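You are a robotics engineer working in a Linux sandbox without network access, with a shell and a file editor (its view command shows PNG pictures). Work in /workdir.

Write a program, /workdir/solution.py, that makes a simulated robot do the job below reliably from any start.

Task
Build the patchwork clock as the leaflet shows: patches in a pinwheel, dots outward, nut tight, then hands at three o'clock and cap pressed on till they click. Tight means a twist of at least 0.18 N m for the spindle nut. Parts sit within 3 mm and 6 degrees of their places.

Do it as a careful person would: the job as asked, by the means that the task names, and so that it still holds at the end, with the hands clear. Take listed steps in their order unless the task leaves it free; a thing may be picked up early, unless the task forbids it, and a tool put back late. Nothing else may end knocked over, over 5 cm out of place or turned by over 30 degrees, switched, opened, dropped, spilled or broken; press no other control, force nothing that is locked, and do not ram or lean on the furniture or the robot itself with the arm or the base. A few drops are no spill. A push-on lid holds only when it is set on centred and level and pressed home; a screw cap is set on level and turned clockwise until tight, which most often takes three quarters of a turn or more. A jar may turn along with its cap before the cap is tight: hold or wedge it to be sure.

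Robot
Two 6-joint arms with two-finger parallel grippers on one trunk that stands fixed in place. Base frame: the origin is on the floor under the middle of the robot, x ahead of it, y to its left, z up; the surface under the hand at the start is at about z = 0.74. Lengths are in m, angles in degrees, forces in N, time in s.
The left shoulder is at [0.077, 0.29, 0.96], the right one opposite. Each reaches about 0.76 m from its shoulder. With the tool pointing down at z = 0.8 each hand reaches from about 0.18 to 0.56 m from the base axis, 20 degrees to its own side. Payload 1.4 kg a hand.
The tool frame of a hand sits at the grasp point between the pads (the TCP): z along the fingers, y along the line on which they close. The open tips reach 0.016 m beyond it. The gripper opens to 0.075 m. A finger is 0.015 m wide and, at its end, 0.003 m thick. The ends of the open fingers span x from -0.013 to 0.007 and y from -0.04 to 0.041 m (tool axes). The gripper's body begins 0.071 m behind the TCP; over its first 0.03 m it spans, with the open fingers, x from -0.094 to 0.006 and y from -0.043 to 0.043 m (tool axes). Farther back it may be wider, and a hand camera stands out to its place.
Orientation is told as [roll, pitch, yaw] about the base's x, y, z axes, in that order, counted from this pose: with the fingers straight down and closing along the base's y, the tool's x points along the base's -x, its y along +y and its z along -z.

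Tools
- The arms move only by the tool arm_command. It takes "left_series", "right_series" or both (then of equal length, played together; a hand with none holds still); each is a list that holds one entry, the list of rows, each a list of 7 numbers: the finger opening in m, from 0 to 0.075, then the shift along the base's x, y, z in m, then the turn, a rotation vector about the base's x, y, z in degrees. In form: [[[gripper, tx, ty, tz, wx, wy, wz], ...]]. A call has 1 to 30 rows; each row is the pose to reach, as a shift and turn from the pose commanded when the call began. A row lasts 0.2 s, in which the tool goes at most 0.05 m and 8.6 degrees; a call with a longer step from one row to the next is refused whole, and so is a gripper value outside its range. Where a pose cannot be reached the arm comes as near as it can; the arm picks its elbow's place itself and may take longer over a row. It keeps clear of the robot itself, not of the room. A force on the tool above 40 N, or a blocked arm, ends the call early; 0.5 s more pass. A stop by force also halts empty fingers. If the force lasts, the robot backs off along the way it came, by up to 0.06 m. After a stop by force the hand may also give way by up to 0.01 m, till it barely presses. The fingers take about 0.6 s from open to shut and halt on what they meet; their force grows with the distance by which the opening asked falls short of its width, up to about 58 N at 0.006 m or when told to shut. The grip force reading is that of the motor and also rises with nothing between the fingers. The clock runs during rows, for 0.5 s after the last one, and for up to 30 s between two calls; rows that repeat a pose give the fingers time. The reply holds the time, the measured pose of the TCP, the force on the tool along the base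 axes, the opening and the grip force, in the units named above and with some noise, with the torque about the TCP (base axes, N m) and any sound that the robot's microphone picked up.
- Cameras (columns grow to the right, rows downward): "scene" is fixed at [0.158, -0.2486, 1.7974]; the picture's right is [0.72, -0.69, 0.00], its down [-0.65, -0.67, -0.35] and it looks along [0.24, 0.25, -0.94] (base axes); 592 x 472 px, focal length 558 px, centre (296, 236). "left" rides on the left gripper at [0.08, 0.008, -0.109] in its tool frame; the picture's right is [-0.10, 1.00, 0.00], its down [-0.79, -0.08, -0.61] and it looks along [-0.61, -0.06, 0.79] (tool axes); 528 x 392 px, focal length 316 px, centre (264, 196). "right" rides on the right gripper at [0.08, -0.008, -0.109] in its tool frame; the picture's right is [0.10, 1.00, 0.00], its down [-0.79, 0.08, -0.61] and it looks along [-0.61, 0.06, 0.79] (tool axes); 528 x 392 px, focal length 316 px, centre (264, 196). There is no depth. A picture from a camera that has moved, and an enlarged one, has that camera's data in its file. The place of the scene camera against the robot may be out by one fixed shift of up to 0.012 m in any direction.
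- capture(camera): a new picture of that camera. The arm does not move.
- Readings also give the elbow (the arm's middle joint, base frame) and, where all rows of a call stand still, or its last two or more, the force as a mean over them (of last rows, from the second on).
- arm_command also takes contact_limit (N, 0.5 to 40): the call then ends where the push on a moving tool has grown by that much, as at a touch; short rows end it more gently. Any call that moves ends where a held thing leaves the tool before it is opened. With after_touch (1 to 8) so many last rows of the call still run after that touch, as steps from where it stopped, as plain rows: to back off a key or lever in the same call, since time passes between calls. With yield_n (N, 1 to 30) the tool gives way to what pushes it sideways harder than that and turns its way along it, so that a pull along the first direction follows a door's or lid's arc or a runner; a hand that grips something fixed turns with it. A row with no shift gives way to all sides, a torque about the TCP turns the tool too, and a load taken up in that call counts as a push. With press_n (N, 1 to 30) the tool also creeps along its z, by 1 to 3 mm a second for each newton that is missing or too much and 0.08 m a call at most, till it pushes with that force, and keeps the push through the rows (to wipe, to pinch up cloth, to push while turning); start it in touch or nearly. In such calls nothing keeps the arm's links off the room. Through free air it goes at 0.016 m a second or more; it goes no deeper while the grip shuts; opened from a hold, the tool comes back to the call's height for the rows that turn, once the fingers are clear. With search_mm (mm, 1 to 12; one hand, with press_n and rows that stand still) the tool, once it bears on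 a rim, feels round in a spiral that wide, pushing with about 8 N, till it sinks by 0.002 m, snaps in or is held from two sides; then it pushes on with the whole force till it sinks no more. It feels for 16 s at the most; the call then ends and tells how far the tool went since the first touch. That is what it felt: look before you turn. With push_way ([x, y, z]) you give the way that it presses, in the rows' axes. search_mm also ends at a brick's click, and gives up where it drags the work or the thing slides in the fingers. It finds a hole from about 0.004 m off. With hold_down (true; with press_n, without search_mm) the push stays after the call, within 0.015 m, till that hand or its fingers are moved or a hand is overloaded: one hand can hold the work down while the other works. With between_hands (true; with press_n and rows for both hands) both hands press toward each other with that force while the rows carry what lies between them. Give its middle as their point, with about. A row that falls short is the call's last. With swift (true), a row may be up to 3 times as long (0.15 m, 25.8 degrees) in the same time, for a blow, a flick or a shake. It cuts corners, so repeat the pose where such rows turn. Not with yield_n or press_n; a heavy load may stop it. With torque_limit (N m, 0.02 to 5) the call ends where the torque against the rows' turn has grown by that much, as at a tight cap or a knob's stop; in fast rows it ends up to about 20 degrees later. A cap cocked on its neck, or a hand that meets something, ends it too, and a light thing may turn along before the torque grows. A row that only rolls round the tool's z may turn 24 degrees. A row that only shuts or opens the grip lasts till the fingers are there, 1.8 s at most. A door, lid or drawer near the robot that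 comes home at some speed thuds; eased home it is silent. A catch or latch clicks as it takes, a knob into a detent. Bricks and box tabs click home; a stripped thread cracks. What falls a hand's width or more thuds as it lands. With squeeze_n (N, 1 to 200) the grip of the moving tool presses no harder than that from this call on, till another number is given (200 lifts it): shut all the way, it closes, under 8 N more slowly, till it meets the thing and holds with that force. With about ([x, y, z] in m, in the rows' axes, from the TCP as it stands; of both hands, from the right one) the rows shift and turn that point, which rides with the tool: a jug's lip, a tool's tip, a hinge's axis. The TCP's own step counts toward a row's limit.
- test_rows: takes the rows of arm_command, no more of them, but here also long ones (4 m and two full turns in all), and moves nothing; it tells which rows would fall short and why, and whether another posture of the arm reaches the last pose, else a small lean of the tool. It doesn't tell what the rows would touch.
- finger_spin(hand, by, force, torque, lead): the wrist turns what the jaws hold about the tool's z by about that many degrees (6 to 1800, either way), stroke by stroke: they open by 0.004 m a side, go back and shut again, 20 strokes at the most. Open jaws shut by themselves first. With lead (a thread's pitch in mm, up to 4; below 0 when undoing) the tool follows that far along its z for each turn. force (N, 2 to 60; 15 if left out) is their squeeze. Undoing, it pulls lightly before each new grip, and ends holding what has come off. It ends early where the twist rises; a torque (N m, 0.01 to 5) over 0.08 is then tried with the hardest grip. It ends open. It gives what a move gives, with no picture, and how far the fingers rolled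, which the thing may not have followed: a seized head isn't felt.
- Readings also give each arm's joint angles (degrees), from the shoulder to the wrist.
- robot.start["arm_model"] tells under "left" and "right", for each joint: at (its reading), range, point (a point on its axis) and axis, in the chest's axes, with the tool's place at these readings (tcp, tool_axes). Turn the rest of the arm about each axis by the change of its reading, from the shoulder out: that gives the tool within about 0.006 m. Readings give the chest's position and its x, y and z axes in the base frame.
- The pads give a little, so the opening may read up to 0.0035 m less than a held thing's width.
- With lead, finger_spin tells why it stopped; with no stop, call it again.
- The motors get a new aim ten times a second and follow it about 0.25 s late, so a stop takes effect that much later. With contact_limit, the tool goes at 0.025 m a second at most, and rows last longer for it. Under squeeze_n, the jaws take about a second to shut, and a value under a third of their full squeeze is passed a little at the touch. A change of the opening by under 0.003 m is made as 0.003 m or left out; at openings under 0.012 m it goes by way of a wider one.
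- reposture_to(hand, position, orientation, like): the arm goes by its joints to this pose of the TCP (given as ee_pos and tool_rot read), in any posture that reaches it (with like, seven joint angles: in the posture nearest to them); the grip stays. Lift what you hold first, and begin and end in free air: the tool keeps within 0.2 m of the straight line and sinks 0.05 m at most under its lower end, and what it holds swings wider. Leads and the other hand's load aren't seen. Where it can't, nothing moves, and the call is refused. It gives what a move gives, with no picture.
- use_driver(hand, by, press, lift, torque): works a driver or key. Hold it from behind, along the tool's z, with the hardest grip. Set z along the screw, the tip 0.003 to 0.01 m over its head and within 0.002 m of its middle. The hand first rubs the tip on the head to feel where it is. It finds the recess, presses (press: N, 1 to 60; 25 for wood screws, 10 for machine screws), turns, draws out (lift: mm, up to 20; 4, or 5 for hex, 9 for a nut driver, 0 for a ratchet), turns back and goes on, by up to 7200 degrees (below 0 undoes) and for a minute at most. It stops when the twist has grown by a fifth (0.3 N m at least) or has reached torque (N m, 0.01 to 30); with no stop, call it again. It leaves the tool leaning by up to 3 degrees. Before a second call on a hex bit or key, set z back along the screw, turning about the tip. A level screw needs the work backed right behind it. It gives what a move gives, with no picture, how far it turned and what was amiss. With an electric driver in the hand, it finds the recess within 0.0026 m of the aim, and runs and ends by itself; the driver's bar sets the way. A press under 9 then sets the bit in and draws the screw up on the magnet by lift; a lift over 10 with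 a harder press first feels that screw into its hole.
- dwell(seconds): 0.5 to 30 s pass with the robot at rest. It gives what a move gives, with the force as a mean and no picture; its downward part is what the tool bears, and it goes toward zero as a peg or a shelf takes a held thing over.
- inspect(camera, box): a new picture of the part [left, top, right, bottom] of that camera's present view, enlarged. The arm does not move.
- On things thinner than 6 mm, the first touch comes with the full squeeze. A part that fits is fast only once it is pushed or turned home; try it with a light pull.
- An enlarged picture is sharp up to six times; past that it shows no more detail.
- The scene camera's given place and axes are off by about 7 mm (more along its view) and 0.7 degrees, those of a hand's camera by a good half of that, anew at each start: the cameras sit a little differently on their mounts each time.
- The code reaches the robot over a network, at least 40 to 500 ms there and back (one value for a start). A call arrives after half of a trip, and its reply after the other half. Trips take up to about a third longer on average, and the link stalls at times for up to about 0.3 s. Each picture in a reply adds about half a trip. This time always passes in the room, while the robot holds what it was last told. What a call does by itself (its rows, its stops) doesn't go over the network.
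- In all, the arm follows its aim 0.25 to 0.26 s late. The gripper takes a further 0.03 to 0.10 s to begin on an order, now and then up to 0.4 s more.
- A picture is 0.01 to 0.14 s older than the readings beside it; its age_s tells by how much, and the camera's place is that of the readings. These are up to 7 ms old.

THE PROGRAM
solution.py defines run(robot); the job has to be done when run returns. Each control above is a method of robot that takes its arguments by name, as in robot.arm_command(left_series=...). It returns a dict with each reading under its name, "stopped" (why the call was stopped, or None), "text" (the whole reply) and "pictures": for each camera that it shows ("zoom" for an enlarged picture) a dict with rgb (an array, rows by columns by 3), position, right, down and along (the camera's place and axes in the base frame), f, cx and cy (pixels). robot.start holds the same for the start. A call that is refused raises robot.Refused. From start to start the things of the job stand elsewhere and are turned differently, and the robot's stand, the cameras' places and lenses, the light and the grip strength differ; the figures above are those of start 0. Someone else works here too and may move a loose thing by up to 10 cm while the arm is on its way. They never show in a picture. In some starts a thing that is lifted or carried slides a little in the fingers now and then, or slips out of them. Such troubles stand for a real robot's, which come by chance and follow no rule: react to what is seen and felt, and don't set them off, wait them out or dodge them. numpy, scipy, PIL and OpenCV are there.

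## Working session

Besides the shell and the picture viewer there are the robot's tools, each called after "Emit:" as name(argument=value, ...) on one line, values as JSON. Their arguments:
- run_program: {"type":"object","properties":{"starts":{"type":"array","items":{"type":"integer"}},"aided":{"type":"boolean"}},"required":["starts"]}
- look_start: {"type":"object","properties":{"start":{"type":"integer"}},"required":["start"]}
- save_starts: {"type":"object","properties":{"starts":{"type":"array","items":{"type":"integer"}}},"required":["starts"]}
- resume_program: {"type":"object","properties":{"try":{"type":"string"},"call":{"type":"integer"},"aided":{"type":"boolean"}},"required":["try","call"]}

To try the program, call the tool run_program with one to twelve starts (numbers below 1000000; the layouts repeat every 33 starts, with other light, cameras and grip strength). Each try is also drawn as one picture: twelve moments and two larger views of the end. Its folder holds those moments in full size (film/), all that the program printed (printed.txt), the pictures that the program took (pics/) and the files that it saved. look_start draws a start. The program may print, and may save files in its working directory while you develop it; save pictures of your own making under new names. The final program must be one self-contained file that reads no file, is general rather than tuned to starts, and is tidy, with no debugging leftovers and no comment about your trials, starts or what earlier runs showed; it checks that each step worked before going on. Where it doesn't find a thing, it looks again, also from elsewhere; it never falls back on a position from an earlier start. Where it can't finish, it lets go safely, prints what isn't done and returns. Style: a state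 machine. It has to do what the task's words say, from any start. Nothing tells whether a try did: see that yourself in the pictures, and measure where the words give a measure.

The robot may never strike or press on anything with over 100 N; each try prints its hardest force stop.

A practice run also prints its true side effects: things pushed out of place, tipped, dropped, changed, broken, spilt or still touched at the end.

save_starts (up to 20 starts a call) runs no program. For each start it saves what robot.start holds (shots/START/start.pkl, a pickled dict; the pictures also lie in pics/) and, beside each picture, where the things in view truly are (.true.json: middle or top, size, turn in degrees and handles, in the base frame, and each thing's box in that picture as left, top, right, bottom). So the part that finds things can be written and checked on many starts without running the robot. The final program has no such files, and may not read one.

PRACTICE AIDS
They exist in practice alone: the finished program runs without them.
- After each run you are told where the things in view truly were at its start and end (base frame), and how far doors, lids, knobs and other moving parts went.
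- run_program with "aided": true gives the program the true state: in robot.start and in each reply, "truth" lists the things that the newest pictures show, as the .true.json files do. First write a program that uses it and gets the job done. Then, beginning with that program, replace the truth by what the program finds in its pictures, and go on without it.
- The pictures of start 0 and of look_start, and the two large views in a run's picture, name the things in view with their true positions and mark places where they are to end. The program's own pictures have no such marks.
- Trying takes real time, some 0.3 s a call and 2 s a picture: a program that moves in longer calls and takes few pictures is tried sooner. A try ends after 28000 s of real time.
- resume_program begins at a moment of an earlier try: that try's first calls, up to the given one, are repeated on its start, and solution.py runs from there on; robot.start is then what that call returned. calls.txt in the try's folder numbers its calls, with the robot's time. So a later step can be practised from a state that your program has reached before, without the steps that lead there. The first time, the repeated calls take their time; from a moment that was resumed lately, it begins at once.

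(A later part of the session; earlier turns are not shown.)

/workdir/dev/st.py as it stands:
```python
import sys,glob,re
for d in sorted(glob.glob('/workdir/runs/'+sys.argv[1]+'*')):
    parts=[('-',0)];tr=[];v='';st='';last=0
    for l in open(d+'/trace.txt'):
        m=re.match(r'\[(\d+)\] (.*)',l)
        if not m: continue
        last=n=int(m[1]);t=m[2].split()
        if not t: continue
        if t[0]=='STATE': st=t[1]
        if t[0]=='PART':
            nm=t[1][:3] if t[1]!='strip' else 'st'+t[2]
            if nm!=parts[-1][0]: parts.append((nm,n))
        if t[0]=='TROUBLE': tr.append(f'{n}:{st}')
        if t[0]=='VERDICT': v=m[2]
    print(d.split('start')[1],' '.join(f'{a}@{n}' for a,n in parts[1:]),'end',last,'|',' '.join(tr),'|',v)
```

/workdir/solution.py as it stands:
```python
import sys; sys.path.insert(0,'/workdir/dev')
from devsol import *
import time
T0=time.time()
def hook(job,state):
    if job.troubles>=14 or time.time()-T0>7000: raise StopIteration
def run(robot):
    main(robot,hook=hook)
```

Emit:
run_program(starts=[221,222,223,224,225,226,227,228,229,230,231,232], aided=true)

```text
start 221: the program ran to its end; ended at 1632 s after 1211 calls; force stops 0; side effects: none; picture: runs/059_start221/film.png
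truly, at the start (base frame, m): clock board middle [0.389, 0.048, 0.782], turned -95.0 degrees; clock patch middle [0.397, 0.199, 0.758], turned -129.0 degrees; clock patch middle [0.334, 0.293, 0.752], turned 127.0 degrees; clock patch middle [0.498, 0.216, 0.758], turned -19.0 degrees; clock patch middle [0.529, 0.347, 0.758], turned 136.0 degrees; hour strip middle [0.578, -0.108, 0.753], turned -24.0 degrees; hour strip middle [0.504, -0.142, 0.753], turned -82.0 degrees; hour strip middle [0.528, -0.195, 0.753], turned -69.0 degrees; hour strip middle [0.576, -0.261, 0.753], turned -20.0 degrees; centre square middle [0.444, -0.09, 0.755], turned -41.0 degrees; spindle nut middle [0.442, -0.183, 0.75], turned 5.0 degrees; hour hand middle [0.385, -0.114, 0.757], turned -90.0 degrees; minute hand middle [0.355, -0.226, 0.745], turned -106.0 degrees; spindle cap middle [0.436, -0.282, 0.752], turned 114.0 degrees; clock parts board middle [0.48, -0.18, 0.746], turned -90.0 degrees; patch board middle [0.469, 0.265, 0.743], turned -88.0 degrees
truly, at the end (base frame, m): clock board middle [0.39, 0.049, 0.782], turned -95.0 degrees; clock patch middle [0.422, 0.086, 0.776], turned -95.0 degrees; clock patch middle [0.414, 0.006, 0.776], turned 175.0 degrees; clock patch middle [0.333, 0.014, 0.776], turned 85.0 degrees; clock patch middle [0.341, 0.094, 0.776], turned -5.0 degrees; hour strip middle [0.381, 0.09, 0.771], turned -5.0 degrees; hour strip middle [0.418, 0.046, 0.771], turned -95.0 degrees; hour strip middle [0.337, 0.054, 0.771], turned 85.0 degrees; hour strip middle [0.374, 0.01, 0.771], turned 175.0 degrees; centre square middle [0.378, 0.05, 0.779], turned -96.0 degrees; spindle nut middle [0.378, 0.05, 0.792], turned -158.0 degrees; hour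 hand middle [0.376, 0.032, 0.803], turned -96.0 degrees; minute hand middle [0.408, 0.047, 0.813], turned -95.0 degrees; spindle cap middle [0.378, 0.05, 0.825], turned 164.0 degrees; patch board middle [0.469, 0.265, 0.743], turned -88.0 degrees; clock parts board middle [0.48, -0.18, 0.746], turned -90.0 degrees
The clock is built.

start 222: the program ran to its end; ended at 1914 s after 1400 calls; force stops 0; side effects: none; picture: runs/059_start222/film.png
truly, at the start (base frame, m): clock board middle [0.544, 0.046, 0.782], turned -89.0 degrees; clock patch middle [0.452, 0.197, 0.758], turned -128.0 degrees; clock patch middle [0.478, 0.439, 0.752], turned 162.0 degrees; clock patch middle [0.625, 0.311, 0.756], turned 164.0 degrees; clock patch middle [0.536, 0.337, 0.758], turned -16.0 degrees; hour strip middle [0.593, -0.086, 0.753], turned 157.0 degrees; hour strip middle [0.6, -0.152, 0.753], turned -90.0 degrees; hour strip middle [0.6, -0.208, 0.753], turned -90.0 degrees; hour strip middle [0.559, -0.283, 0.753], turned 167.0 degrees; centre square middle [0.481, -0.09, 0.755], turned 73.0 degrees; spindle nut middle [0.518, -0.144, 0.75], turned 174.0 degrees; hour hand middle [0.435, -0.114, 0.757], turned -90.0 degrees; minute hand middle [0.467, -0.21, 0.75], turned 2.0 degrees; spindle cap middle [0.51, -0.25, 0.752], turned 180.0 degrees; patch board middle [0.515, 0.265, 0.743], turned -90.0 degrees; clock parts board middle [0.53, -0.18, 0.746], turned -90.0 degrees
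truly, at the end (base frame, m): clock board middle [0.541, 0.046, 0.782], turned -90.0 degrees; clock patch middle [0.569, 0.087, 0.776], turned -90.0 degrees; clock patch middle [0.569, 0.006, 0.776], turned -180.0 degrees; clock patch middle [0.488, 0.005, 0.776], turned 91.0 degrees; clock patch middle [0.488, 0.087, 0.776], turned 0.0 degrees; hour strip middle [0.529, 0.006, 0.771], turned -180.0 degrees; hour strip middle [0.528, 0.087, 0.771], turned 0.0 degrees; hour strip middle [0.569, 0.047, 0.771], turned -90.0 degrees; hour strip middle [0.488, 0.046, 0.771], turned 90.0 degrees; centre square middle [0.529, 0.047, 0.779], turned 90.0 degrees; spindle nut middle [0.529, 0.046, 0.792], turned -176.0 degrees; hour hand middle [0.529, 0.028, 0.803], turned -90.0 degrees; minute hand middle [0.559, 0.047, 0.813], turned -90.0 degrees; spindle cap middle [0.529, 0.046, 0.825], turned 171.0 degrees; patch board middle [0.515, 0.265, 0.743], turned -90.0 degrees; clock parts board middle [0.529, -0.18, 0.746], turned -90.0 degrees
The clock is built.

start 223: the program ran to its end; ended at 1914 s after 1294 calls; force stops 0; side effects: none; picture: runs/059_start223/film.png
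truly, at the start (base frame, m): clock board middle [0.506, 0.098, 0.782], turned -83.0 degrees; clock patch middle [0.453, 0.271, 0.758], turned -22.0 degrees; clock patch middle [0.416, 0.373, 0.758], turned -149.0 degrees; clock patch middle [0.602, 0.255, 0.758], turned 95.0 degrees; clock patch middle [0.539, 0.392, 0.758], turned 61.0 degrees; hour strip middle [0.494, -0.054, 0.753], turned 12.0 degrees; hour strip middle [0.6, -0.102, 0.753], turned -90.0 degrees; hour strip middle [0.639, -0.151, 0.753], turned 92.0 degrees; hour strip middle [0.6, -0.214, 0.753], turned -90.0 degrees; centre square middle [0.537, -0.076, 0.755], turned 107.0 degrees; spindle nut middle [0.523, -0.122, 0.75], turned -144.0 degrees; hour hand middle [0.435, -0.064, 0.757], turned -90.0 degrees; minute hand middle [0.318, -0.164, 0.744], turned 172.0 degrees; spindle cap middle [0.51, -0.2, 0.752], turned 180.0 degrees; patch board middle [0.515, 0.315, 0.743], turned -90.0 degrees; clock parts board middle [0.53, -0.13, 0.746], turned -90.0 degrees
truly, at the end (base frame, m): clock board middle [0.505, 0.098, 0.782], turned -83.0 degrees; clock patch middle [0.529, 0.142, 0.776], turned -84.0 degrees; clock patch middle [0.539, 0.061, 0.776], turned -173.0 degrees; clock patch middle [0.458, 0.052, 0.776], turned 96.0 degrees; clock patch middle [0.448, 0.133, 0.776], turned 7.0 degrees; hour strip middle [0.498, 0.057, 0.771], turned -173.0 degrees; hour strip middle [0.453, 0.093, 0.771], turned 97.0 degrees; hour strip middle [0.534, 0.102, 0.771], turned -84.0 degrees; hour strip middle [0.489, 0.137, 0.771], turned 7.0 degrees; centre square middle [0.494, 0.097, 0.779], turned -174.0 degrees; spindle nut middle [0.494, 0.097, 0.792], turned 9.0 degrees; hour hand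 middle [0.496, 0.079, 0.803], turned -83.0 degrees; minute hand middle [0.523, 0.1, 0.813], turned -84.0 degrees; spindle cap middle [0.494, 0.097, 0.825], turned -43.0 degrees; patch board middle [0.515, 0.315, 0.743], turned -90.0 degrees; clock parts board middle [0.53, -0.13, 0.746], turned -90.0 degrees
While in state 'pick': the left arm was stopped: stopped in row 7 (left hand): the held thing left the tool; the commanded pose is now the measured one
The clock is built.

start 224: the program ran to its end; ended at 1733 s after 1333 calls; force stops 0; side effects: none; picture: runs/059_start224/film.png
truly, at the start (base frame, m): clock board middle [0.462, -0.004, 0.782], turned -91.0 degrees; clock patch middle [0.37, 0.185, 0.758], turned -82.0 degrees; clock patch middle [0.384, 0.301, 0.758], turned -5.0 degrees; clock patch middle [0.574, 0.136, 0.756], turned -174.0 degrees; clock patch middle [0.522, 0.275, 0.758], turned -11.0 degrees; hour strip middle [0.55, -0.146, 0.753], turned -90.0 degrees; hour strip middle [0.576, -0.207, 0.753], turned 129.0 degrees; hour strip middle [0.437, -0.17, 0.753], turned 89.0 degrees; hour strip middle [0.555, -0.29, 0.753], turned -98.0 degrees; centre square middle [0.493, -0.127, 0.755], turned -21.0 degrees; spindle nut middle [0.497, -0.248, 0.75], turned 86.0 degrees; hour hand middle [0.384, -0.206, 0.758], turned -176.0 degrees; minute hand middle [0.296, -0.265, 0.744], turned 18.0 degrees; spindle cap middle [0.487, -0.285, 0.752], turned -123.0 degrees; clock parts board middle [0.48, -0.23, 0.746], turned -90.0 degrees; patch board middle [0.465, 0.215, 0.743], turned -90.0 degrees
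truly, at the end (base frame, m): clock board middle [0.461, -0.004, 0.782], turned -91.0 degrees; clock patch middle [0.49, 0.036, 0.776], turned -91.0 degrees; clock patch middle [0.489, -0.045, 0.776], turned 179.0 degrees; clock patch middle [0.408, -0.045, 0.776], turned 89.0 degrees; clock patch middle [0.41, 0.037, 0.776], turned -1.0 degrees; hour strip middle [0.45, 0.036, 0.771], turned -1.0 degrees; hour strip middle [0.409, -0.004, 0.771], turned 89.0 degrees; hour strip middle [0.449, -0.045, 0.771], turned 179.0 degrees; hour strip middle [0.49, -0.005, 0.771], turned -91.0 degrees; centre square middle [0.449, -0.005, 0.779], turned 89.0 degrees; spindle nut middle [0.449, -0.004, 0.792], turned -71.0 degrees; hour hand middle [0.449, -0.023, 0.803], turned -91.0 degrees; minute hand middle [0.479, -0.005, 0.813], turned -91.0 degrees; spindle cap middle [0.449, -0.004, 0.825], turned 105.0 degrees; clock parts board middle [0.48, -0.23, 0.746], turned -90.0 degrees; patch board middle [0.465, 0.215, 0.743], turned -90.0 degrees
While in state 'set_down': the left arm was stopped: stopped in row 27 (left hand): the held thing left the tool; the commanded pose is now the measured one
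The clock is built.

start 225: the program ran to its end; ended at 1578 s after 1239 calls; force stops 0; side effects: none; picture: runs/059_start225/film.png
truly, at the start (base frame, m): clock board middle [0.508, 0.042, 0.782], turned -88.0 degrees; clock patch middle [0.479, 0.264, 0.758], turned 68.0 degrees; clock patch middle [0.415, 0.373, 0.756], turned -82.0 degrees; clock patch middle [0.6, 0.182, 0.758], turned 109.0 degrees; clock patch middle [0.602, 0.324, 0.758], turned -115.0 degrees; hour strip middle [0.569, -0.211, 0.753], turned 112.0 degrees; hour strip middle [0.596, -0.095, 0.753], turned 133.0 degrees; hour strip middle [0.634, -0.207, 0.753], turned 20.0 degrees; hour strip middle [0.632, -0.264, 0.753], turned -89.0 degrees; centre square middle [0.477, -0.133, 0.755], turned 163.0 degrees; spindle nut middle [0.517, -0.132, 0.75], turned 173.0 degrees; hour hand middle [0.435, -0.114, 0.757], turned -90.0 degrees; minute hand middle [0.403, -0.253, 0.746], turned 173.0 degrees; spindle cap middle [0.499, -0.241, 0.752], turned 64.0 degrees; patch board middle [0.515, 0.265, 0.743], turned -90.0 degrees
truly, at the end (base frame, m): clock board middle [0.507, 0.041, 0.782], turned -88.0 degrees; clock patch middle [0.534, 0.083, 0.776], turned -88.0 degrees; clock patch middle [0.536, 0.002, 0.776], turned -178.0 degrees; clock patch middle [0.456, -0.001, 0.776], turned 92.0 degrees; clock patch middle [0.453, 0.08, 0.776], turned 2.0 degrees; hour strip middle [0.493, 0.082, 0.771], turned 2.0 degrees; hour strip middle [0.496, 0.0, 0.771], turned -178.0 degrees; hour strip middle [0.454, 0.04, 0.771], turned 92.0 degrees; hour strip middle [0.535, 0.042, 0.771], turned -88.0 degrees; centre square middle [0.495, 0.041, 0.779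], turned -179.0 degrees; spindle nut middle [0.495, 0.041, 0.792], turned -174.0 degrees; hour hand middle [0.495, 0.022, 0.803], turned -88.0 degrees; minute hand middle [0.525, 0.042, 0.813], turned -88.0 degrees; spindle cap middle [0.495, 0.041, 0.825], turned 125.0 degrees; patch board middle [0.515, 0.265, 0.743], turned -90.0 degrees; clock parts board middle [0.53, -0.18, 0.746], turned -90.0 degrees
The clock is built.

start 226: the program ran to its end; ended at 1876 s after 1416 calls; force stops 0; side effects: none; picture: runs/059_start226/film.png
truly, at the start (base frame, m): clock board middle [0.507, 0.1, 0.782], turned -90.0 degrees; clock patch middle [0.472, 0.297, 0.758], turned -169.0 degrees; clock patch middle [0.48, 0.441, 0.755], turned -120.0 degrees; clock patch middle [0.631, 0.244, 0.755], turned -118.0 degrees; clock patch middle [0.603, 0.353, 0.758], turned -111.0 degrees; hour strip middle [0.561, -0.023, 0.753], turned 140.0 degrees; hour strip middle [0.6, -0.102, 0.753], turned -90.0 degrees; hour strip middle [0.6, -0.158, 0.753], turned -90.0 degrees; hour strip middle [0.6, -0.214, 0.753], turned -90.0 degrees; centre square middle [0.46, -0.027, 0.755], turned -155.0 degrees; spindle nut middle [0.513, -0.157, 0.75], turned -94.0 degrees; hour hand middle [0.412, -0.094, 0.75], turned -81.0 degrees; minute hand middle [0.298, -0.209, 0.744], turned -175.0 degrees; spindle cap middle [0.521, -0.234, 0.752], turned -170.0 degrees; clock parts board middle [0.53, -0.13, 0.746], turned -90.0 degrees; patch board middle [0.515, 0.322, 0.743], turned -90.0 degrees
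truly, at the end (base frame, m): clock board middle [0.506, 0.1, 0.782], turned -90.0 degrees; clock patch middle [0.534, 0.141, 0.776], turned -90.0 degrees; clock patch middle [0.535, 0.059, 0.776], turned 180.0 degrees; clock patch middle [0.453, 0.059, 0.776], turned 90.0 degrees; clock patch middle [0.454, 0.14, 0.776], turned 0.0 degrees; hour strip middle [0.494, 0.059, 0.771], turned -180.0 degrees; hour strip middle [0.453, 0.1, 0.771], turned 90.0 degrees; hour strip middle [0.534, 0.1, 0.771], turned -90.0 degrees; hour strip middle [0.494, 0.141, 0.771], turned 0.0 degrees; centre square middle [0.494, 0.1, 0.779], turned -91.0 degrees; spindle nut middle [0.494, 0.1, 0.792], turned -40.0 degrees; hour hand middle [0.494, 0.081, 0.803], turned -90.0 degrees; minute hand middle [0.524, 0.1, 0.813], turned -90.0 degrees; spindle cap middle [0.494, 0.1, 0.825], turned -126.0 degrees; patch board middle [0.515, 0.322, 0.743], turned -90.0 degrees; clock parts board middle [0.53, -0.13, 0.746], turned -90.0 degrees
The clock is built.

start 227: the program ran to its end; ended at 1476 s after 1165 calls; force stops 0; side effects: none; picture: runs/059_start227/film.png
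truly, at the start (base frame, m): clock board middle [0.391, 0.044, 0.782], turned 82.0 degrees; clock patch middle [0.382, 0.22, 0.758], turned -84.0 degrees; clock patch middle [0.407, 0.347, 0.758], turned 123.0 degrees; clock patch middle [0.581, 0.18, 0.755], turned 158.0 degrees; clock patch middle [0.532, 0.348, 0.758], turned 137.0 degrees; hour strip middle [0.569, -0.071, 0.753], turned 64.0 degrees; hour strip middle [0.52, -0.146, 0.753], turned 90.0 degrees; hour strip middle [0.55, -0.208, 0.753], turned -90.0 degrees; hour strip middle [0.55, -0.264, 0.753], turned -90.0 degrees; centre square middle [0.413, -0.158, 0.755], turned 8.0 degrees; spindle nut middle [0.46, -0.18, 0.75], turned 180.0 degrees; hour hand middle [0.373, -0.11, 0.757], turned 22.0 degrees; minute hand middle [0.297, -0.208, 0.744], turned -158.0 degrees; spindle cap middle [0.475, -0.26, 0.752], turned -47.0 degrees; patch board middle [0.465, 0.265, 0.743], turned -90.0 degrees; clock parts board middle [0.48, -0.18, 0.746], turned -90.0 degrees
truly, at the end (base frame, m): clock board middle [0.389, 0.041, 0.782], turned 82.0 degrees; clock patch middle [0.355, 0.004, 0.776], turned 82.0 degrees; clock patch middle [0.366, 0.085, 0.776], turned -8.0 degrees; clock patch middle [0.446, 0.074, 0.776], turned -98.0 degrees; clock patch middle [0.435, -0.006, 0.776], turned 172.0 degrees; hour strip middle [0.395, -0.001, 0.771], turned 172.0 degrees; hour strip middle [0.36, 0.045, 0.771], turned 82.0 degrees; hour strip middle [0.441, 0.034, 0.771], turned -97.0 degrees; hour strip middle [0.406, 0.08, 0.771], turned -8.0 degrees; centre square middle [0.4, 0.039, 0.779], turned 81.0 degrees; spindle nut middle [0.401, 0.039, 0.792], turned -94.0 degrees; hour hand middle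 [0.403, 0.058, 0.803], turned 82.0 degrees; minute hand middle [0.371, 0.043, 0.813], turned 82.0 degrees; spindle cap middle [0.401, 0.039, 0.825], turned 65.0 degrees; patch board middle [0.465, 0.265, 0.743], turned -90.0 degrees; clock parts board middle [0.48, -0.18, 0.746], turned -90.0 degrees
The clock is built.

start 228: the program ran to its end; ended at 1616 s after 1305 calls; force stops 0; side effects: none; picture: runs/059_start228/film.png
truly, at the start (base frame, m): clock board middle [0.492, 0.05, 0.782], turned 86.0 degrees; clock patch middle [0.359, 0.263, 0.757], turned 56.0 degrees; clock patch middle [0.377, 0.361, 0.758], turned -102.0 degrees; clock patch middle [0.523, 0.245, 0.758], turned 133.0 degrees; clock patch middle [0.595, 0.342, 0.752], turned 69.0 degrees; hour strip middle [0.52, -0.097, 0.753], turned 124.0 degrees; hour strip middle [0.45, -0.235, 0.753], turned -74.0 degrees; hour strip middle [0.56, -0.221, 0.753], turned -96.0 degrees; hour strip middle [0.519, -0.286, 0.753], turned -2.0 degrees; centre square middle [0.445, -0.083, 0.755], turned 127.0 degrees; spindle nut middle [0.464, -0.149, 0.75], turned -94.0 degrees; hour hand middle [0.402, -0.101, 0.754], turned -79.0 degrees; minute hand middle [0.354, -0.18, 0.748], turned -29.0 degrees; spindle cap middle [0.479, -0.282, 0.752], turned 104.0 degrees; patch board middle [0.465, 0.265, 0.743], turned -90.0 degrees; clock parts board middle [0.482, -0.178, 0.746], turned -88.0 degrees
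truly, at the end (base frame, m): clock board middle [0.49, 0.05, 0.782], turned 87.0 degrees; clock patch middle [0.459, 0.011, 0.776], turned 87.0 degrees; clock patch middle [0.464, 0.092, 0.776], turned -4.0 degrees; clock patch middle [0.545, 0.087, 0.776], turned -93.0 degrees; clock patch middle [0.54, 0.006, 0.776], turned 177.0 degrees; hour strip middle [0.462, 0.051, 0.771], turned 87.0 degrees; hour strip middle [0.504, 0.089, 0.771], turned -3.0 degrees; hour strip middle [0.542, 0.047, 0.771], turned -93.0 degrees; hour strip middle [0.5, 0.008, 0.771], turned 176.0 degrees; centre square middle [0.502, 0.048, 0.779], turned 176.0 degrees; spindle nut middle [0.502, 0.049, 0.792], turned -29.0 degrees; hour hand middle [0.503, 0.067, 0.803], turned 87.0 degrees; minute hand middle [0.472, 0.051, 0.813], turned 87.0 degrees; spindle cap middle [0.502, 0.049, 0.825], turned 95.0 degrees; patch board middle [0.465, 0.265, 0.743], turned -90.0 degrees; clock parts board middle [0.482, -0.178, 0.746], turned -88.0 degrees
The clock is built.

start 229: the program ran to its end; ended at 2185 s after 1375 calls; force stops 0; side effects: none; picture: runs/059_start229/film.png
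truly, at the start (base frame, m): clock board middle [0.541, 0.038, 0.782], turned -86.0 degrees; clock patch middle [0.464, 0.183, 0.758], turned 84.0 degrees; clock patch middle [0.473, 0.369, 0.757], turned 152.0 degrees; clock patch middle [0.565, 0.215, 0.758], turned 180.0 degrees; clock patch middle [0.649, 0.337, 0.752], turned -105.0 degrees; hour strip middle [0.522, -0.097, 0.753], turned -149.0 degrees; hour strip middle [0.596, -0.166, 0.753], turned -91.0 degrees; hour strip middle [0.567, -0.219, 0.753], turned -28.0 degrees; hour strip middle [0.594, -0.278, 0.753], turned -91.0 degrees; centre square middle [0.494, -0.213, 0.755], turned -97.0 degrees; spindle nut middle [0.501, -0.169, 0.75], turned -161.0 degrees; hour hand middle [0.438, -0.093, 0.76], turned -171.0 degrees; minute hand middle [0.289, -0.19, 0.744], turned 68.0 degrees; spindle cap middle [0.504, -0.262, 0.752], turned 179.0 degrees; patch board middle [0.515, 0.265, 0.743], turned -90.0 degrees; forest layer middle [0.395, -0.43, 0.605], turned -90.0 degrees
truly, at the end (base frame, m): clock board middle [0.537, 0.04, 0.782], turned -86.0 degrees; clock patch middle [0.563, 0.082, 0.776], turned -86.0 degrees; clock patch middle [0.568, 0.001, 0.776], turned -176.0 degrees; clock patch middle [0.487, -0.004, 0.776], turned 94.0 degrees; clock patch middle [0.482, 0.077, 0.776], turned 4.0 degrees; hour strip middle [0.484, 0.037, 0.771], turned 94.0 degrees; hour strip middle [0.522, 0.08, 0.771], turned 4.0 degrees; hour strip middle [0.565, 0.042, 0.771], turned -86.0 degrees; hour strip middle [0.528, -0.001, 0.771], turned -177.0 degrees; centre square middle [0.525, 0.039, 0.779], turned -87.0 degrees; spindle nut middle [0.525, 0.039, 0.792], turned -137.0 degrees; hour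 hand middle [0.526, 0.021, 0.803], turned -86.0 degrees; minute hand middle [0.555, 0.041, 0.813], turned -86.0 degrees; spindle cap middle [0.525, 0.039, 0.825], turned -171.0 degrees; patch board middle [0.515, 0.265, 0.743], turned -90.0 degrees; forest layer middle [0.395, -0.43, 0.605], turned -90.0 degrees
The clock is built.

start 230: the program ran to its end; ended at 1750 s after 1333 calls; force stops 0; side effects: none; picture: runs/059_start230/film.png
truly, at the start (base frame, m): clock board middle [0.474, 0.096, 0.782], turned -91.0 degrees; clock patch middle [0.373, 0.25, 0.758], turned 78.0 degrees; clock patch middle [0.429, 0.435, 0.755], turned -23.0 degrees; clock patch middle [0.596, 0.292, 0.752], turned 2.0 degrees; clock patch middle [0.547, 0.39, 0.758], turned -91.0 degrees; hour strip middle [0.526, -0.041, 0.753], turned 82.0 degrees; hour strip middle [0.522, -0.097, 0.753], turned -59.0 degrees; hour strip middle [0.535, -0.169, 0.753], turned 96.0 degrees; hour strip middle [0.553, -0.206, 0.753], turned -88.0 degrees; centre square middle [0.455, -0.199, 0.755], turned -68.0 degrees; spindle nut middle [0.46, -0.125, 0.75], turned -178.0 degrees; hour hand middle [0.377, -0.071, 0.757], turned -153.0 degrees; minute hand middle [0.282, -0.16, 0.744], turned -135.0 degrees; spindle cap middle [0.498, -0.228, 0.752], turned 109.0 degrees; patch board middle [0.449, 0.316, 0.743], turned -95.0 degrees; clock parts board middle [0.48, -0.124, 0.746], turned -88.0 degrees
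truly, at the end (base frame, m): clock board middle [0.473, 0.096, 0.782], turned -93.0 degrees; clock patch middle [0.503, 0.135, 0.776], turned -93.0 degrees; clock patch middle [0.5, 0.054, 0.776], turned 177.0 degrees; clock patch middle [0.419, 0.058, 0.776], turned 87.0 degrees; clock patch middle [0.422, 0.139, 0.776], turned -3.0 degrees; hour strip middle [0.421, 0.098, 0.771], turned 87.0 degrees; hour strip middle [0.459, 0.056, 0.771], turned 177.0 degrees; hour strip middle [0.502, 0.094, 0.771], turned -93.0 degrees; hour strip middle [0.463, 0.137, 0.771], turned -3.0 degrees; centre square middle [0.461, 0.097, 0.779], turned 86.0 degrees; spindle nut middle [0.461, 0.096, 0.792], turned 146.0 degrees; hour hand middle [0.46, 0.078, 0.803], turned -93.0 degrees; minute hand middle [0.491, 0.095, 0.813], turned -93.0 degrees; spindle cap middle [0.461, 0.096, 0.825], turned 139.0 degrees; patch board middle [0.449, 0.316, 0.743], turned -95.0 degrees; clock parts board middle [0.48, -0.124, 0.746], turned -88.0 degrees
While in state 'bring': the left arm was stopped: stopped in row 7 (left hand): the held thing left the tool; the commanded pose is now the measured one
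The clock is built.

start 231: the program ran to its end; ended at 2068 s after 1270 calls; force stops 0; side effects: none; picture: runs/059_start231/film.png
truly, at the start (base frame, m): clock board middle [0.452, 0.096, 0.782], turned -92.0 degrees; clock patch middle [0.357, 0.254, 0.756], turned 99.0 degrees; clock patch middle [0.391, 0.432, 0.755], turned 138.0 degrees; clock patch middle [0.544, 0.248, 0.758], turned 166.0 degrees; clock patch middle [0.52, 0.409, 0.758], turned -87.0 degrees; hour strip middle [0.575, -0.072, 0.753], turned -134.0 degrees; hour strip middle [0.478, -0.238, 0.753], turned -103.0 degrees; hour strip middle [0.55, -0.158, 0.753], turned -90.0 degrees; hour strip middle [0.576, -0.215, 0.753], turned 174.0 degrees; centre square middle [0.49, -0.089, 0.755], turned -135.0 degrees; spindle nut middle [0.46, -0.13, 0.75], turned 180.0 degrees; hour hand middle [0.381, -0.059, 0.757], turned 158.0 degrees; minute hand middle [0.347, -0.19, 0.752], turned 90.0 degrees; spindle cap middle [0.496, -0.173, 0.752], turned 54.0 degrees; patch board middle [0.464, 0.317, 0.743], turned -90.0 degrees; clock parts board middle [0.48, -0.13, 0.746], turned -90.0 degrees
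truly, at the end (base frame, m): clock board middle [0.451, 0.095, 0.782], turned -94.0 degrees; clock patch middle [0.482, 0.134, 0.776], turned -94.0 degrees; clock patch middle [0.477, 0.053, 0.776], turned 176.0 degrees; clock patch middle [0.396, 0.059, 0.776], turned 86.0 degrees; clock patch middle [0.402, 0.139, 0.776], turned -4.0 degrees; hour strip middle [0.436, 0.056, 0.771], turned 176.0 degrees; hour strip middle [0.399, 0.099, 0.771], turned 85.0 degrees; hour strip middle [0.442, 0.136, 0.771], turned -4.0 degrees; hour strip middle [0.479, 0.093, 0.771], turned -94.0 degrees; centre square middle [0.439, 0.096, 0.779], turned 174.0 degrees; spindle nut middle [0.439, 0.096, 0.792], turned -179.0 degrees; hour hand middle [0.438, 0.078, 0.803], turned -94.0 degrees; minute hand middle [0.469, 0.094, 0.813], turned -94.0 degrees; spindle cap middle [0.439, 0.096, 0.825], turned 80.0 degrees; patch board middle [0.464, 0.317, 0.743], turned -90.0 degrees; clock parts board middle [0.48, -0.13, 0.746], turned -90.0 degrees
The clock is built.

start 232: the program ran to its end; ended at 1517 s after 1190 calls; force stops 0; side effects: none; picture: runs/059_start232/film.png
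truly, at the start (base frame, m): clock board middle [0.443, -0.009, 0.782], turned -89.0 degrees; clock patch middle [0.357, 0.148, 0.756], turned 98.0 degrees; clock patch middle [0.36, 0.234, 0.757], turned -36.0 degrees; clock patch middle [0.574, 0.178, 0.756], turned -179.0 degrees; clock patch middle [0.576, 0.283, 0.756], turned 41.0 degrees; hour strip middle [0.562, -0.136, 0.753], turned -87.0 degrees; hour strip middle [0.55, -0.202, 0.753], turned -90.0 degrees; hour strip middle [0.558, -0.284, 0.753], turned 58.0 degrees; hour strip middle [0.476, -0.258, 0.753], turned -86.0 degrees; centre square middle [0.423, -0.128, 0.755], turned 49.0 degrees; spindle nut middle [0.458, -0.204, 0.75], turned 125.0 degrees; hour hand middle [0.381, -0.182, 0.757], turned 166.0 degrees; minute hand middle [0.28, -0.267, 0.744], turned -141.0 degrees; spindle cap middle [0.499, -0.336, 0.752], turned -34.0 degrees; patch board middle [0.465, 0.215, 0.743], turned -90.0 degrees; clock parts board middle [0.48, -0.23, 0.746], turned -90.0 degrees
truly, at the end (base frame, m): clock board middle [0.443, -0.009, 0.782], turned -90.0 degrees; clock patch middle [0.472, 0.032, 0.776], turned -90.0 degrees; clock patch middle [0.472, -0.049, 0.776], turned 180.0 degrees; clock patch middle [0.391, -0.05, 0.776], turned 90.0 degrees; clock patch middle [0.39, 0.031, 0.776], turned 0.0 degrees; hour strip middle [0.431, 0.031, 0.771], turned 0.0 degrees; hour strip middle [0.471, -0.009, 0.771], turned -90.0 degrees; hour strip middle [0.431, -0.05, 0.771], turned -180.0 degrees; hour strip middle [0.391, -0.009, 0.771], turned 90.0 degrees; centre square middle [0.431, -0.009, 0.779], turned 179.0 degrees; spindle nut middle [0.431, -0.009, 0.792], turned 154.0 degrees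; hour hand middle [0.431, -0.028, 0.803], turned -90.0 degrees; minute hand middle [0.461, -0.009, 0.813], turned -89.0 degrees; spindle cap middle [0.431, -0.009, 0.825], turned -29.0 degrees; clock parts board middle [0.48, -0.23, 0.746], turned -90.0 degrees; patch board middle [0.465, 0.215, 0.743], turned -90.0 degrees
The clock is built.
```

```bash
cd /workdir && python3 dev/st.py 059; grep -h "wiggle \[" runs/059_*/trace.txt | cut -c1-100 | awk '{print $8}' | tr '\n' ' '; echo; for d in runs/056_* runs/059_*; do echo -n "${d##*start}: "; grep "  *tighten [-0-9]" $d/trace.txt | tail -4 | awk '{printf "%s ", $4}'; grep "TRUE square" $d/trace.txt | tail -1 | awk '{d=($4-$6+360+45)%90-45; print " sq", d}'; done; cat dev/stub_drop.py
```

```text
221 cen@156 st2@229 st1@233 st2@303 st3@349 st4@448 red@498 tea@555 yel@613 blu@670 nut@722 hou@966 min@1041 cap@1135 end 1211 |  | VERDICT OK
222 cen@151 st1@223 st2@295 st3@349 st4@425 red@499 tea@573 yel@670 blu@750 nut@808 hou@1215 min@1279 cap@1331 end 1400 |  | VERDICT OK
223 cen@128 st1@247 st2@328 st3@395 st4@467 red@541 tea@636 yel@683 blu@732 nut@795 hou@1055 min@1140 cap@1196 end 1294 | 571:pick | VERDICT OK
224 cen@159 st1@245 st2@296 st3@344 st4@389 red@444 tea@523 yel@587 blu@821 nut@885 hou@1142 min@1207 cap@1270 end 1333 | 619:set_down | VERDICT OK
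225 cen@161 st1@250 st2@331 st3@390 st4@466 red@514 tea@577 yel@626 blu@683 nut@758 hou@1011 min@1074 cap@1177 end 1239 |  | VERDICT OK
226 cen@159 st1@236 st2@308 st3@378 st4@450 red@516 tea@596 yel@661 blu@747 nut@831 hou@1083 min@1169 cap@1323 end 1416 |  | VERDICT OK
227 cen@157 st1@255 st2@312 st3@354 st4@411 red@463 tea@526 yel@582 blu@655 nut@701 hou@964 min@1036 cap@1081 end 1165 |  | VERDICT OK
228 cen@167 st1@248 st2@304 st3@367 st4@434 red@505 tea@560 yel@625 blu@720 nut@786 hou@1055 min@1143 cap@1224 end 1305 |  | VERDICT OK
229 cen@162 st1@227 st2@263 st3@340 st4@432 red@510 tea@580 yel@643 blu@692 nut@770 hou@1105 min@1179 cap@1307 end 1375 |  | VERDICT OK
230 cen@154 st1@248 st2@309 st3@373 st4@455 red@537 tea@634 yel@696 blu@780 nut@832 hou@1102 min@1183 cap@1249 end 1333 | 563:bring | VERDICT OK
231 cen@161 st1@265 st2@344 st3@417 st4@486 red@567 tea@621 yel@670 blu@712 nut@785 hou@1062 min@1122 cap@1197 end 1270 |  | VERDICT OK
232 cen@156 st1@225 st2@279 st3@334 st4@414 red@464 tea@543 yel@603 blu@692 nut@742 hou@988 min@1040 cap@1094 end 1190 |  | VERDICT OK
[ 0.17 [ [ [ 0.11 [ [ -0.01 [ [ -0.7 0.23 0.26 [ [ [ [ 0.28 [ 0.57 -0.23 [ [-0.06 [-0.05 [-0.25 0.05 [-0.53 [-0.02 0.11 [ [-1.34 [-0.16 0.18 [-0.27 0.29 [ [ [-0.04 0.29 0.22 [ [-0.26 [ [ 0.2 [ [ 0.06 0.23 0.35 
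206: 0.06 0.42 0.42 0.53  sq 2
210: 0.11 0.09 0.41 0.63  sq 0
211: 0.45 0.51  sq -4
212: 0.32 0.48 0.64  sq 1
213: 0.42 0.49 0.58  sq -5
214: 0.40 0.50 0.48 0.53  sq -3
215: 0.55  sq -1
216: 0.38 0.45 0.50 0.53  sq 0
217: 0.42 0.46 0.46 0.45  sq 0
218: 0.36 0.41 0.47 0.52  sq -1
219: 0.52  sq -2
220: 0.45 0.51  sq 2
221: 0.37 0.45 0.53  sq 4
222: 0.50 0.62  sq 0
223: 0.41 0.51  sq -8
224: 0.38 0.37 0.52  sq 1
225: 0.41 0.46 0.58  sq -3
226: 0.37 0.44 0.51  sq -1
227: 0.11 0.13 0.50 0.58  sq 7
228: 0.27 0.31 0.36 0.52  sq 2
229: 0.33 0.38 0.49 0.52  sq -5
230: 0.29 0.26 0.15 0.59  sq 2
231: 0.27 0.35 0.48 0.54  sq 2
232: 0.39 0.44 0.50 0.54  sq -1
import sys; sys.path.insert(0,'/workdir/dev')
from devsol import *
import time,g_job
T0=time.time();S={'done':set()}
def hook(job,state):
    if job.troubles>=30 or time.time()-T0>9000: raise StopIteration
plain=Job.bring
def bring(self):
    p,arm=self.part,self.arm
    if p.name not in S['done']:
        S['done'].add(p.name)
        if S['rng'].random()<.45:
            goal=arm.joints_for(self.bench.clock@p.above(self.choice.T)@inv(self.held))
            self.rise();q=self.rising(arm.q+(goal-arm.q)*S['rng'].uniform(0,.8))[-1]
            q=q+np.r_[0,0,0,S['rng'].uniform(-12,12,2),0];self.travel(q)
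            arm.opening=arm.width+12;arm.play([arm.q,arm.q+(0,0,0,3,5,0),arm.q+(0,0,0,6,10,0)]);arm.opening=0;arm.play([arm.q]*6)
            note('DROPPED',p.name,arm.tool[:3,3])
            raise Trouble('practice drop')
    return plain(self)
Job.bring=bring
def run(robot):
    S['rng']=np.random.default_rng(int(abs(sum(robot.start['left_ee_pos'])+sum(robot.start['pictures']['scene']['position']))*1e5))
    main(robot,hook=hook)
```

```bash
cd /workdir && cp dev/stub_drop.py solution.py && rm -rf runs/05[0-8]_*/pics
```

```text
(no output)
```

Emit:
run_program(starts=[240,241,242,243,244,245], aided=true)

```text
start 240: the program ran to its end; ended at 2227 s after 1819 calls; force stops 0; side effects: none; picture: runs/060_start240/film.png
truly, at the start (base frame, m): clock board middle [0.479, 0.061, 0.782], turned -87.0 degrees; clock patch middle [0.415, 0.215, 0.758], turned 0.0 degrees; clock patch middle [0.404, 0.394, 0.752], turned -71.0 degrees; clock patch middle [0.571, 0.204, 0.757], turned -58.0 degrees; clock patch middle [0.546, 0.36, 0.758], turned -29.0 degrees; hour strip middle [0.55, -0.096, 0.753], turned -90.0 degrees; hour strip middle [0.55, -0.152, 0.753], turned -90.0 degrees; hour strip middle [0.421, -0.244, 0.753], turned -10.0 degrees; hour strip middle [0.585, -0.275, 0.753], turned 179.0 degrees; centre square middle [0.46, -0.11, 0.755], turned -90.0 degrees; spindle nut middle [0.462, -0.154, 0.75], turned 83.0 degrees; hour hand middle [0.415, -0.07, 0.752], turned -93.0 degrees; minute hand middle [0.276, -0.186, 0.744], turned 58.0 degrees; spindle cap middle [0.487, -0.23, 0.752], turned -133.0 degrees; clock parts board middle [0.48, -0.18, 0.746], turned -90.0 degrees; patch board middle [0.465, 0.265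, 0.743], turned -90.0 degrees
truly, at the end (base frame, m): clock board middle [0.479, 0.06, 0.782], turned -87.0 degrees; clock patch middle [0.505, 0.102, 0.776], turned -87.0 degrees; clock patch middle [0.51, 0.021, 0.776], turned -177.0 degrees; clock patch middle [0.429, 0.017, 0.776], turned 93.0 degrees; clock patch middle [0.425, 0.098, 0.776], turned 3.0 degrees; hour strip middle [0.469, 0.019, 0.771], turned -177.0 degrees; hour strip middle [0.465, 0.1, 0.771], turned 3.0 degrees; hour strip middle [0.427, 0.058, 0.771], turned 93.0 degrees; hour strip middle [0.508, 0.062, 0.771], turned -87.0 degrees; centre square middle [0.467, 0.06, 0.779], turned -89.0 degrees; spindle nut middle [0.467, 0.06, 0.792], turned 106.0 degrees; hour hand middle [0.468, 0.041, 0.803], turned -87.0 degrees; minute hand middle [0.497, 0.061, 0.813], turned -88.0 degrees; spindle cap middle [0.467, 0.06, 0.825], turned -98.0 degrees; patch board middle [0.465, 0.265, 0.743], turned -90.0 degrees; clock parts board middle [0.48, -0.18, 0.746], turned -90.0 degrees
While in state 'bring': practice drop
While in state 'bring': practice drop
While in state 'pick': the left arm does not get to where it should
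While in state 'bring': practice drop
While in state 'set_down': the red patch is not in the fingers
While in state 'bring': the clock has moved, or the yellow patch has slid in the fingers
While in state 'bring': practice drop
While in state 'bring': practice drop
The clock is built.

start 241: the program ran to its end; ended at 2560 s after 1713 calls; force stops 0; side effects: none; picture: runs/060_start241/film.png
truly, at the start (base frame, m): clock board middle [0.455, -0.002, 0.782], turned -85.0 degrees; clock patch middle [0.387, 0.178, 0.758], turned -153.0 degrees; clock patch middle [0.402, 0.328, 0.756], turned 136.0 degrees; clock patch middle [0.54, 0.166, 0.758], turned 83.0 degrees; clock patch middle [0.509, 0.308, 0.758], turned 104.0 degrees; hour strip middle [0.55, -0.146, 0.753], turned -90.0 degrees; hour strip middle [0.55, -0.202, 0.753], turned -90.0 degrees; hour strip middle [0.475, -0.126, 0.753], turned 109.0 degrees; hour strip middle [0.507, -0.252, 0.753], turned -57.0 degrees; centre square middle [0.481, -0.185, 0.755], turned -87.0 degrees; spindle nut middle [0.449, -0.239, 0.75], turned -83.0 degrees; hour hand middle [0.384, -0.151, 0.757], turned 42.0 degrees; minute hand middle [0.299, -0.269, 0.744], turned 79.0 degrees; spindle cap middle [0.451, -0.279, 0.752], turned -9.0 degrees; clock parts board middle [0.48, -0.23, 0.746], turned -90.0 degrees; patch board middle [0.454, 0.221, 0.743], turned -83.0 degrees
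truly, at the end (base frame, m): clock board middle [0.453, -0.004, 0.782], turned -85.0 degrees; clock patch middle [0.478, 0.039, 0.776], turned -85.0 degrees; clock patch middle [0.484, -0.042, 0.776], turned -175.0 degrees; clock patch middle [0.404, -0.048, 0.776], turned 95.0 degrees; clock patch middle [0.397, 0.032, 0.776], turned 4.0 degrees; hour strip middle [0.481, -0.002, 0.771], turned -85.0 degrees; hour strip middle [0.4, -0.008, 0.771], turned 95.0 degrees; hour strip middle [0.444, -0.045, 0.771], turned -175.0 degrees; hour strip middle [0.438, 0.035, 0.771], turned 5.0 degrees; centre square middle [0.441, -0.005, 0.779], turned -87.0 degrees; spindle nut middle [0.441, -0.005, 0.792], turned 42.0 degrees; hour hand middle [0.442, -0.024, 0.803], turned -86.0 degrees; minute hand middle [0.471, -0.003, 0.813], turned -85.0 degrees; spindle cap middle [0.441, -0.005, 0.825], turned 122.0 degrees; patch board middle [0.454, 0.221, 0.743], turned -83.0 degrees; clock parts board middle [0.48, -0.23, 0.746], turned -90.0 degrees
While in state 'bring': practice drop
While in state 'pick': the strip 1 is not in the fingers
While in state 'bring': practice drop
While in state 'bring': practice drop
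While in state 'set_down': the red patch is not in the fingers
While in state 'bring': practice drop
While in state 'set_down': the yellow patch is not in the fingers
While in state 'bring': practice drop
While in state 'bring': practice drop
The clock is built.

start 242: the program ran to its end; ended at 2785 s after 2250 calls; force stops 0; side effects: none; picture: runs/060_start242/film.png
truly, at the start (base frame, m): clock board middle [0.46, 0.047, 0.782], turned -87.0 degrees; clock patch middle [0.378, 0.197, 0.758], turned 148.0 degrees; clock patch middle [0.369, 0.346, 0.758], turned -76.0 degrees; clock patch middle [0.522, 0.19, 0.758], turned 20.0 degrees; clock patch middle [0.539, 0.28, 0.758], turned 76.0 degrees; hour strip middle [0.432, -0.248, 0.753], turned -161.0 degrees; hour strip middle [0.587, -0.107, 0.753], turned -153.0 degrees; hour strip middle [0.492, -0.114, 0.753], turned 14.0 degrees; hour strip middle [0.55, -0.264, 0.753], turned -90.0 degrees; centre square middle [0.429, -0.114, 0.755], turned 175.0 degrees; spindle nut middle [0.46, -0.18, 0.75], turned 180.0 degrees; hour hand middle [0.385, -0.114, 0.757], turned -90.0 degrees; minute hand middle [0.243, -0.215, 0.744], turned -132.0 degrees; spindle cap middle [0.478, -0.239, 0.752], turned 16.0 degrees; patch board middle [0.444, 0.264, 0.743], turned -99.0 degrees; clock parts board middle [0.48, -0.18, 0.746], turned -90.0 degrees
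truly, at the end (base frame, m): clock board middle [0.461, 0.046, 0.782], turned -85.0 degrees; clock patch middle [0.486, 0.088, 0.776], turned -85.0 degrees; clock patch middle [0.493, 0.007, 0.776], turned -175.0 degrees; clock patch middle [0.412, 0.001, 0.776], turned 95.0 degrees; clock patch middle [0.405, 0.082, 0.776], turned 5.0 degrees; hour strip middle [0.489, 0.048, 0.771], turned -85.0 degrees; hour strip middle [0.452, 0.004, 0.771], turned -175.0 degrees; hour strip middle [0.408, 0.041, 0.771], turned 95.0 degrees; hour strip middle [0.446, 0.085, 0.771], turned 4.0 degrees; centre square middle [0.449, 0.044, 0.779], turned -86.0 degrees; spindle nut middle [0.449, 0.044, 0.792], turned -160.0 degrees; hour hand middle [0.45, 0.026, 0.803], turned -85.0 degrees; minute hand middle [0.479, 0.047, 0.813], turned -85.0 degrees; spindle cap middle [0.476, -0.04, 0.746], turned -120.0 degrees; patch board middle [0.444, 0.264, 0.743], turned -99.0 degrees; forest layer middle [0.345, -0.43, 0.605], turned -90.0 degrees
While in state 'bring': practice drop
While in state 'bring': practice drop
While in state 'bring': practice drop
While in state 'bring': practice drop
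While in state 'bring': practice drop
While in state 'bring': practice drop
While in state 'slide': the minute hand is not where it was
While in state 'bring': practice drop
While in state 'plan': there is no way to take the cap
While in state 'plan': there is no way to take the cap
While in state 'plan': there is no way to take the cap
While in state 'plan': there is no way to take the cap
While in state 'plan': there is no way to take the cap
While in state 'plan': there is no way to take the cap
While in state 'plan': there is no way to take the cap
While in state 'plan': there is no way to take the cap
While in state 'plan': there is no way to take the cap
While in state 'plan': there is no way to take the cap
While in state 'plan': there is no way to take the cap
Not done: cap.

start 243: the program ran to its end; ended at 2199 s after 1719 calls; force stops 0; side effects: none; picture: runs/060_start243/film.png
truly, at the start (base frame, m): clock board middle [0.45, 0.05, 0.782], turned -91.0 degrees; clock patch middle [0.413, 0.246, 0.758], turned -19.0 degrees; clock patch middle [0.282, 0.303, 0.752], turned -89.0 degrees; clock patch middle [0.548, 0.205, 0.758], turned 117.0 degrees; clock patch middle [0.518, 0.325, 0.758], turned 93.0 degrees; hour strip middle [0.532, -0.146, 0.753], turned 38.0 degrees; hour strip middle [0.584, -0.266, 0.753], turned -178.0 degrees; hour strip middle [0.55, -0.208, 0.753], turned -90.0 degrees; hour strip middle [0.526, -0.267, 0.753], turned 131.0 degrees; centre square middle [0.437, -0.078, 0.755], turned -98.0 degrees; spindle nut middle [0.473, -0.161, 0.75], turned 15.0 degrees; hour hand middle [0.385, -0.114, 0.757], turned -90.0 degrees; minute hand middle [0.34, -0.239, 0.745], turned 148.0 degrees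; spindle cap middle [0.454, -0.231, 0.752], turned -70.0 degrees; patch board middle [0.456, 0.262, 0.743], turned -95.0 degrees; clock parts board middle [0.48, -0.18, 0.746], turned -90.0 degrees
truly, at the end (base frame, m): clock board middle [0.449, 0.048, 0.782], turned -89.0 degrees; clock patch middle [0.477, 0.089, 0.776], turned -89.0 degrees; clock patch middle [0.478, 0.008, 0.776], turned -180.0 degrees; clock patch middle [0.397, 0.007, 0.776], turned 91.0 degrees; clock patch middle [0.396, 0.088, 0.776], turned 1.0 degrees; hour strip middle [0.397, 0.047, 0.771], turned 91.0 degrees; hour strip middle [0.436, 0.089, 0.771], turned 1.0 degrees; hour strip middle [0.477, 0.049, 0.771], turned -89.0 degrees; hour strip middle [0.438, 0.008, 0.771], turned -179.0 degrees; centre square middle [0.437, 0.049, 0.779], turned -1.0 degrees; spindle nut middle [0.437, 0.048, 0.792], turned 108.0 degrees; hour hand middle [0.437, 0.03, 0.803], turned -89.0 degrees; minute hand middle [0.467, 0.049, 0.813], turned -89.0 degrees; spindle cap middle [0.437, 0.048, 0.825], turned -93.0 degrees; patch board middle [0.456, 0.262, 0.743], turned -95.0 degrees; clock parts board middle [0.48, -0.18, 0.746], turned -90.0 degrees
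While in state 'bring': practice drop
While in state 'bring': practice drop
While in state 'bring': practice drop
While in state 'pick': the left arm was stopped: stopped in row 6 (left hand): the held thing left the tool; the commanded pose is now the measured one
While in state 'bring': practice drop
While in state 'bring': practice drop
The clock is built.

start 244: the program ran to its end; ended at 2170 s after 1657 calls; force stops 0; side effects: none; picture: runs/060_start244/film.png
truly, at the start (base frame, m): clock board middle [0.441, 0.057, 0.782], turned -88.0 degrees; clock patch middle [0.416, 0.195, 0.758], turned 171.0 degrees; clock patch middle [0.384, 0.371, 0.757], turned 23.0 degrees; clock patch middle [0.538, 0.247, 0.758], turned 175.0 degrees; clock patch middle [0.577, 0.358, 0.755], turned 94.0 degrees; hour strip middle [0.548, -0.102, 0.753], turned -86.0 degrees; hour strip middle [0.545, -0.165, 0.753], turned -61.0 degrees; hour strip middle [0.556, -0.214, 0.753], turned -86.0 degrees; hour strip middle [0.56, -0.27, 0.753], turned -86.0 degrees; centre square middle [0.47, -0.093, 0.755], turned 126.0 degrees; spindle nut middle [0.48, -0.182, 0.75], turned 46.0 degrees; hour hand middle [0.358, -0.111, 0.75], turned -121.0 degrees; minute hand middle [0.401, -0.231, 0.758], turned 103.0 degrees; spindle cap middle [0.492, -0.28, 0.752], turned -119.0 degrees; patch board middle [0.465, 0.265, 0.743], turned -90.0 degrees; clock parts board middle [0.484, -0.191, 0.746], turned -86.0 degrees
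truly, at the end (base frame, m): clock board middle [0.44, 0.056, 0.782], turned -88.0 degrees; clock patch middle [0.467, 0.097, 0.776], turned -88.0 degrees; clock patch middle [0.47, 0.016, 0.776], turned -177.0 degrees; clock patch middle [0.389, 0.014, 0.776], turned 92.0 degrees; clock patch middle [0.386, 0.095, 0.776], turned 2.0 degrees; hour strip middle [0.468, 0.057, 0.771], turned -88.0 degrees; hour strip middle [0.427, 0.096, 0.771], turned 1.0 degrees; hour strip middle [0.429, 0.015, 0.771], turned -178.0 degrees; hour strip middle [0.387, 0.054, 0.771], turned 92.0 degrees; centre square middle [0.428, 0.055, 0.779], turned 91.0 degrees; spindle nut middle [0.428, 0.055, 0.792], turned 63.0 degrees; hour hand middle [0.428, 0.037, 0.803], turned -89.0 degrees; minute hand middle [0.458, 0.056, 0.813], turned -88.0 degrees; spindle cap middle [0.428, 0.055, 0.825], turned -41.0 degrees; patch board middle [0.465, 0.265, 0.743], turned -90.0 degrees; clock parts board middle [0.484, -0.191, 0.746], turned -86.0 degrees
While in state 'bring': practice drop
While in state 'bring': practice drop
While in state 'bring': practice drop
While in state 'bring': practice drop
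While in state 'bring': practice drop
While in state 'bring': practice drop
While in state 'bring': practice drop
The clock is built.

start 245: the program ran to its end; ended at 1903 s after 1445 calls; force stops 0; side effects: none; picture: runs/060_start245/film.png
truly, at the start (base frame, m): clock board middle [0.476, 0.039, 0.782], turned -91.0 degrees; clock patch middle [0.404, 0.189, 0.758], turned 71.0 degrees; clock patch middle [0.369, 0.327, 0.758], turned 102.0 degrees; clock patch middle [0.503, 0.184, 0.758], turned -145.0 degrees; clock patch middle [0.545, 0.352, 0.758], turned 51.0 degrees; hour strip middle [0.559, -0.117, 0.753], turned -92.0 degrees; hour strip middle [0.558, -0.173, 0.753], turned -92.0 degrees; hour strip middle [0.556, -0.229, 0.753], turned -92.0 degrees; hour strip middle [0.554, -0.285, 0.753], turned -92.0 degrees; centre square middle [0.505, -0.113, 0.755], turned -75.0 degrees; spindle nut middle [0.467, -0.198, 0.75], turned 178.0 degrees; hour hand middle [0.431, -0.132, 0.75], turned -91.0 degrees; minute hand middle [0.289, -0.222, 0.744], turned 80.0 degrees; spindle cap middle [0.451, -0.279, 0.752], turned -38.0 degrees; patch board middle [0.465, 0.265, 0.743], turned -90.0 degrees; clock parts board middle [0.487, -0.199, 0.746], turned -92.0 degrees
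truly, at the end (base frame, m): clock board middle [0.475, 0.038, 0.782], turned -91.0 degrees; clock patch middle [0.504, 0.078, 0.776], turned -91.0 degrees; clock patch middle [0.503, -0.003, 0.776], turned 179.0 degrees; clock patch middle [0.422, -0.002, 0.776], turned 89.0 degrees; clock patch middle [0.422, 0.079, 0.776], turned -1.0 degrees; hour strip middle [0.422, 0.039, 0.771], turned 89.0 degrees; hour strip middle [0.503, 0.037, 0.771], turned -91.0 degrees; hour strip middle [0.463, 0.078, 0.771], turned -1.0 degrees; hour strip middle [0.462, -0.003, 0.771], turned 179.0 degrees; centre square middle [0.462, 0.038, 0.779], turned 179.0 degrees; spindle nut middle [0.463, 0.038, 0.792], turned -178.0 degrees; hour hand middle [0.462, 0.019, 0.803], turned -91.0 degrees; minute hand middle [0.493, 0.037, 0.813], turned -91.0 degrees; spindle cap middle [0.463, 0.038, 0.825], turned -63.0 degrees; patch board middle [0.465, 0.265, 0.743], turned -90.0 degrees; clock parts board middle [0.487, -0.199, 0.746], turned -92.0 degrees
While in state 'bring': practice drop
While in state 'bring': practice drop
While in state 'bring': practice drop
While in state 'set_down': the teal patch is not in the fingers
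While in state 'bring': practice drop
While in state 'bring': practice drop
The clock is built.
```

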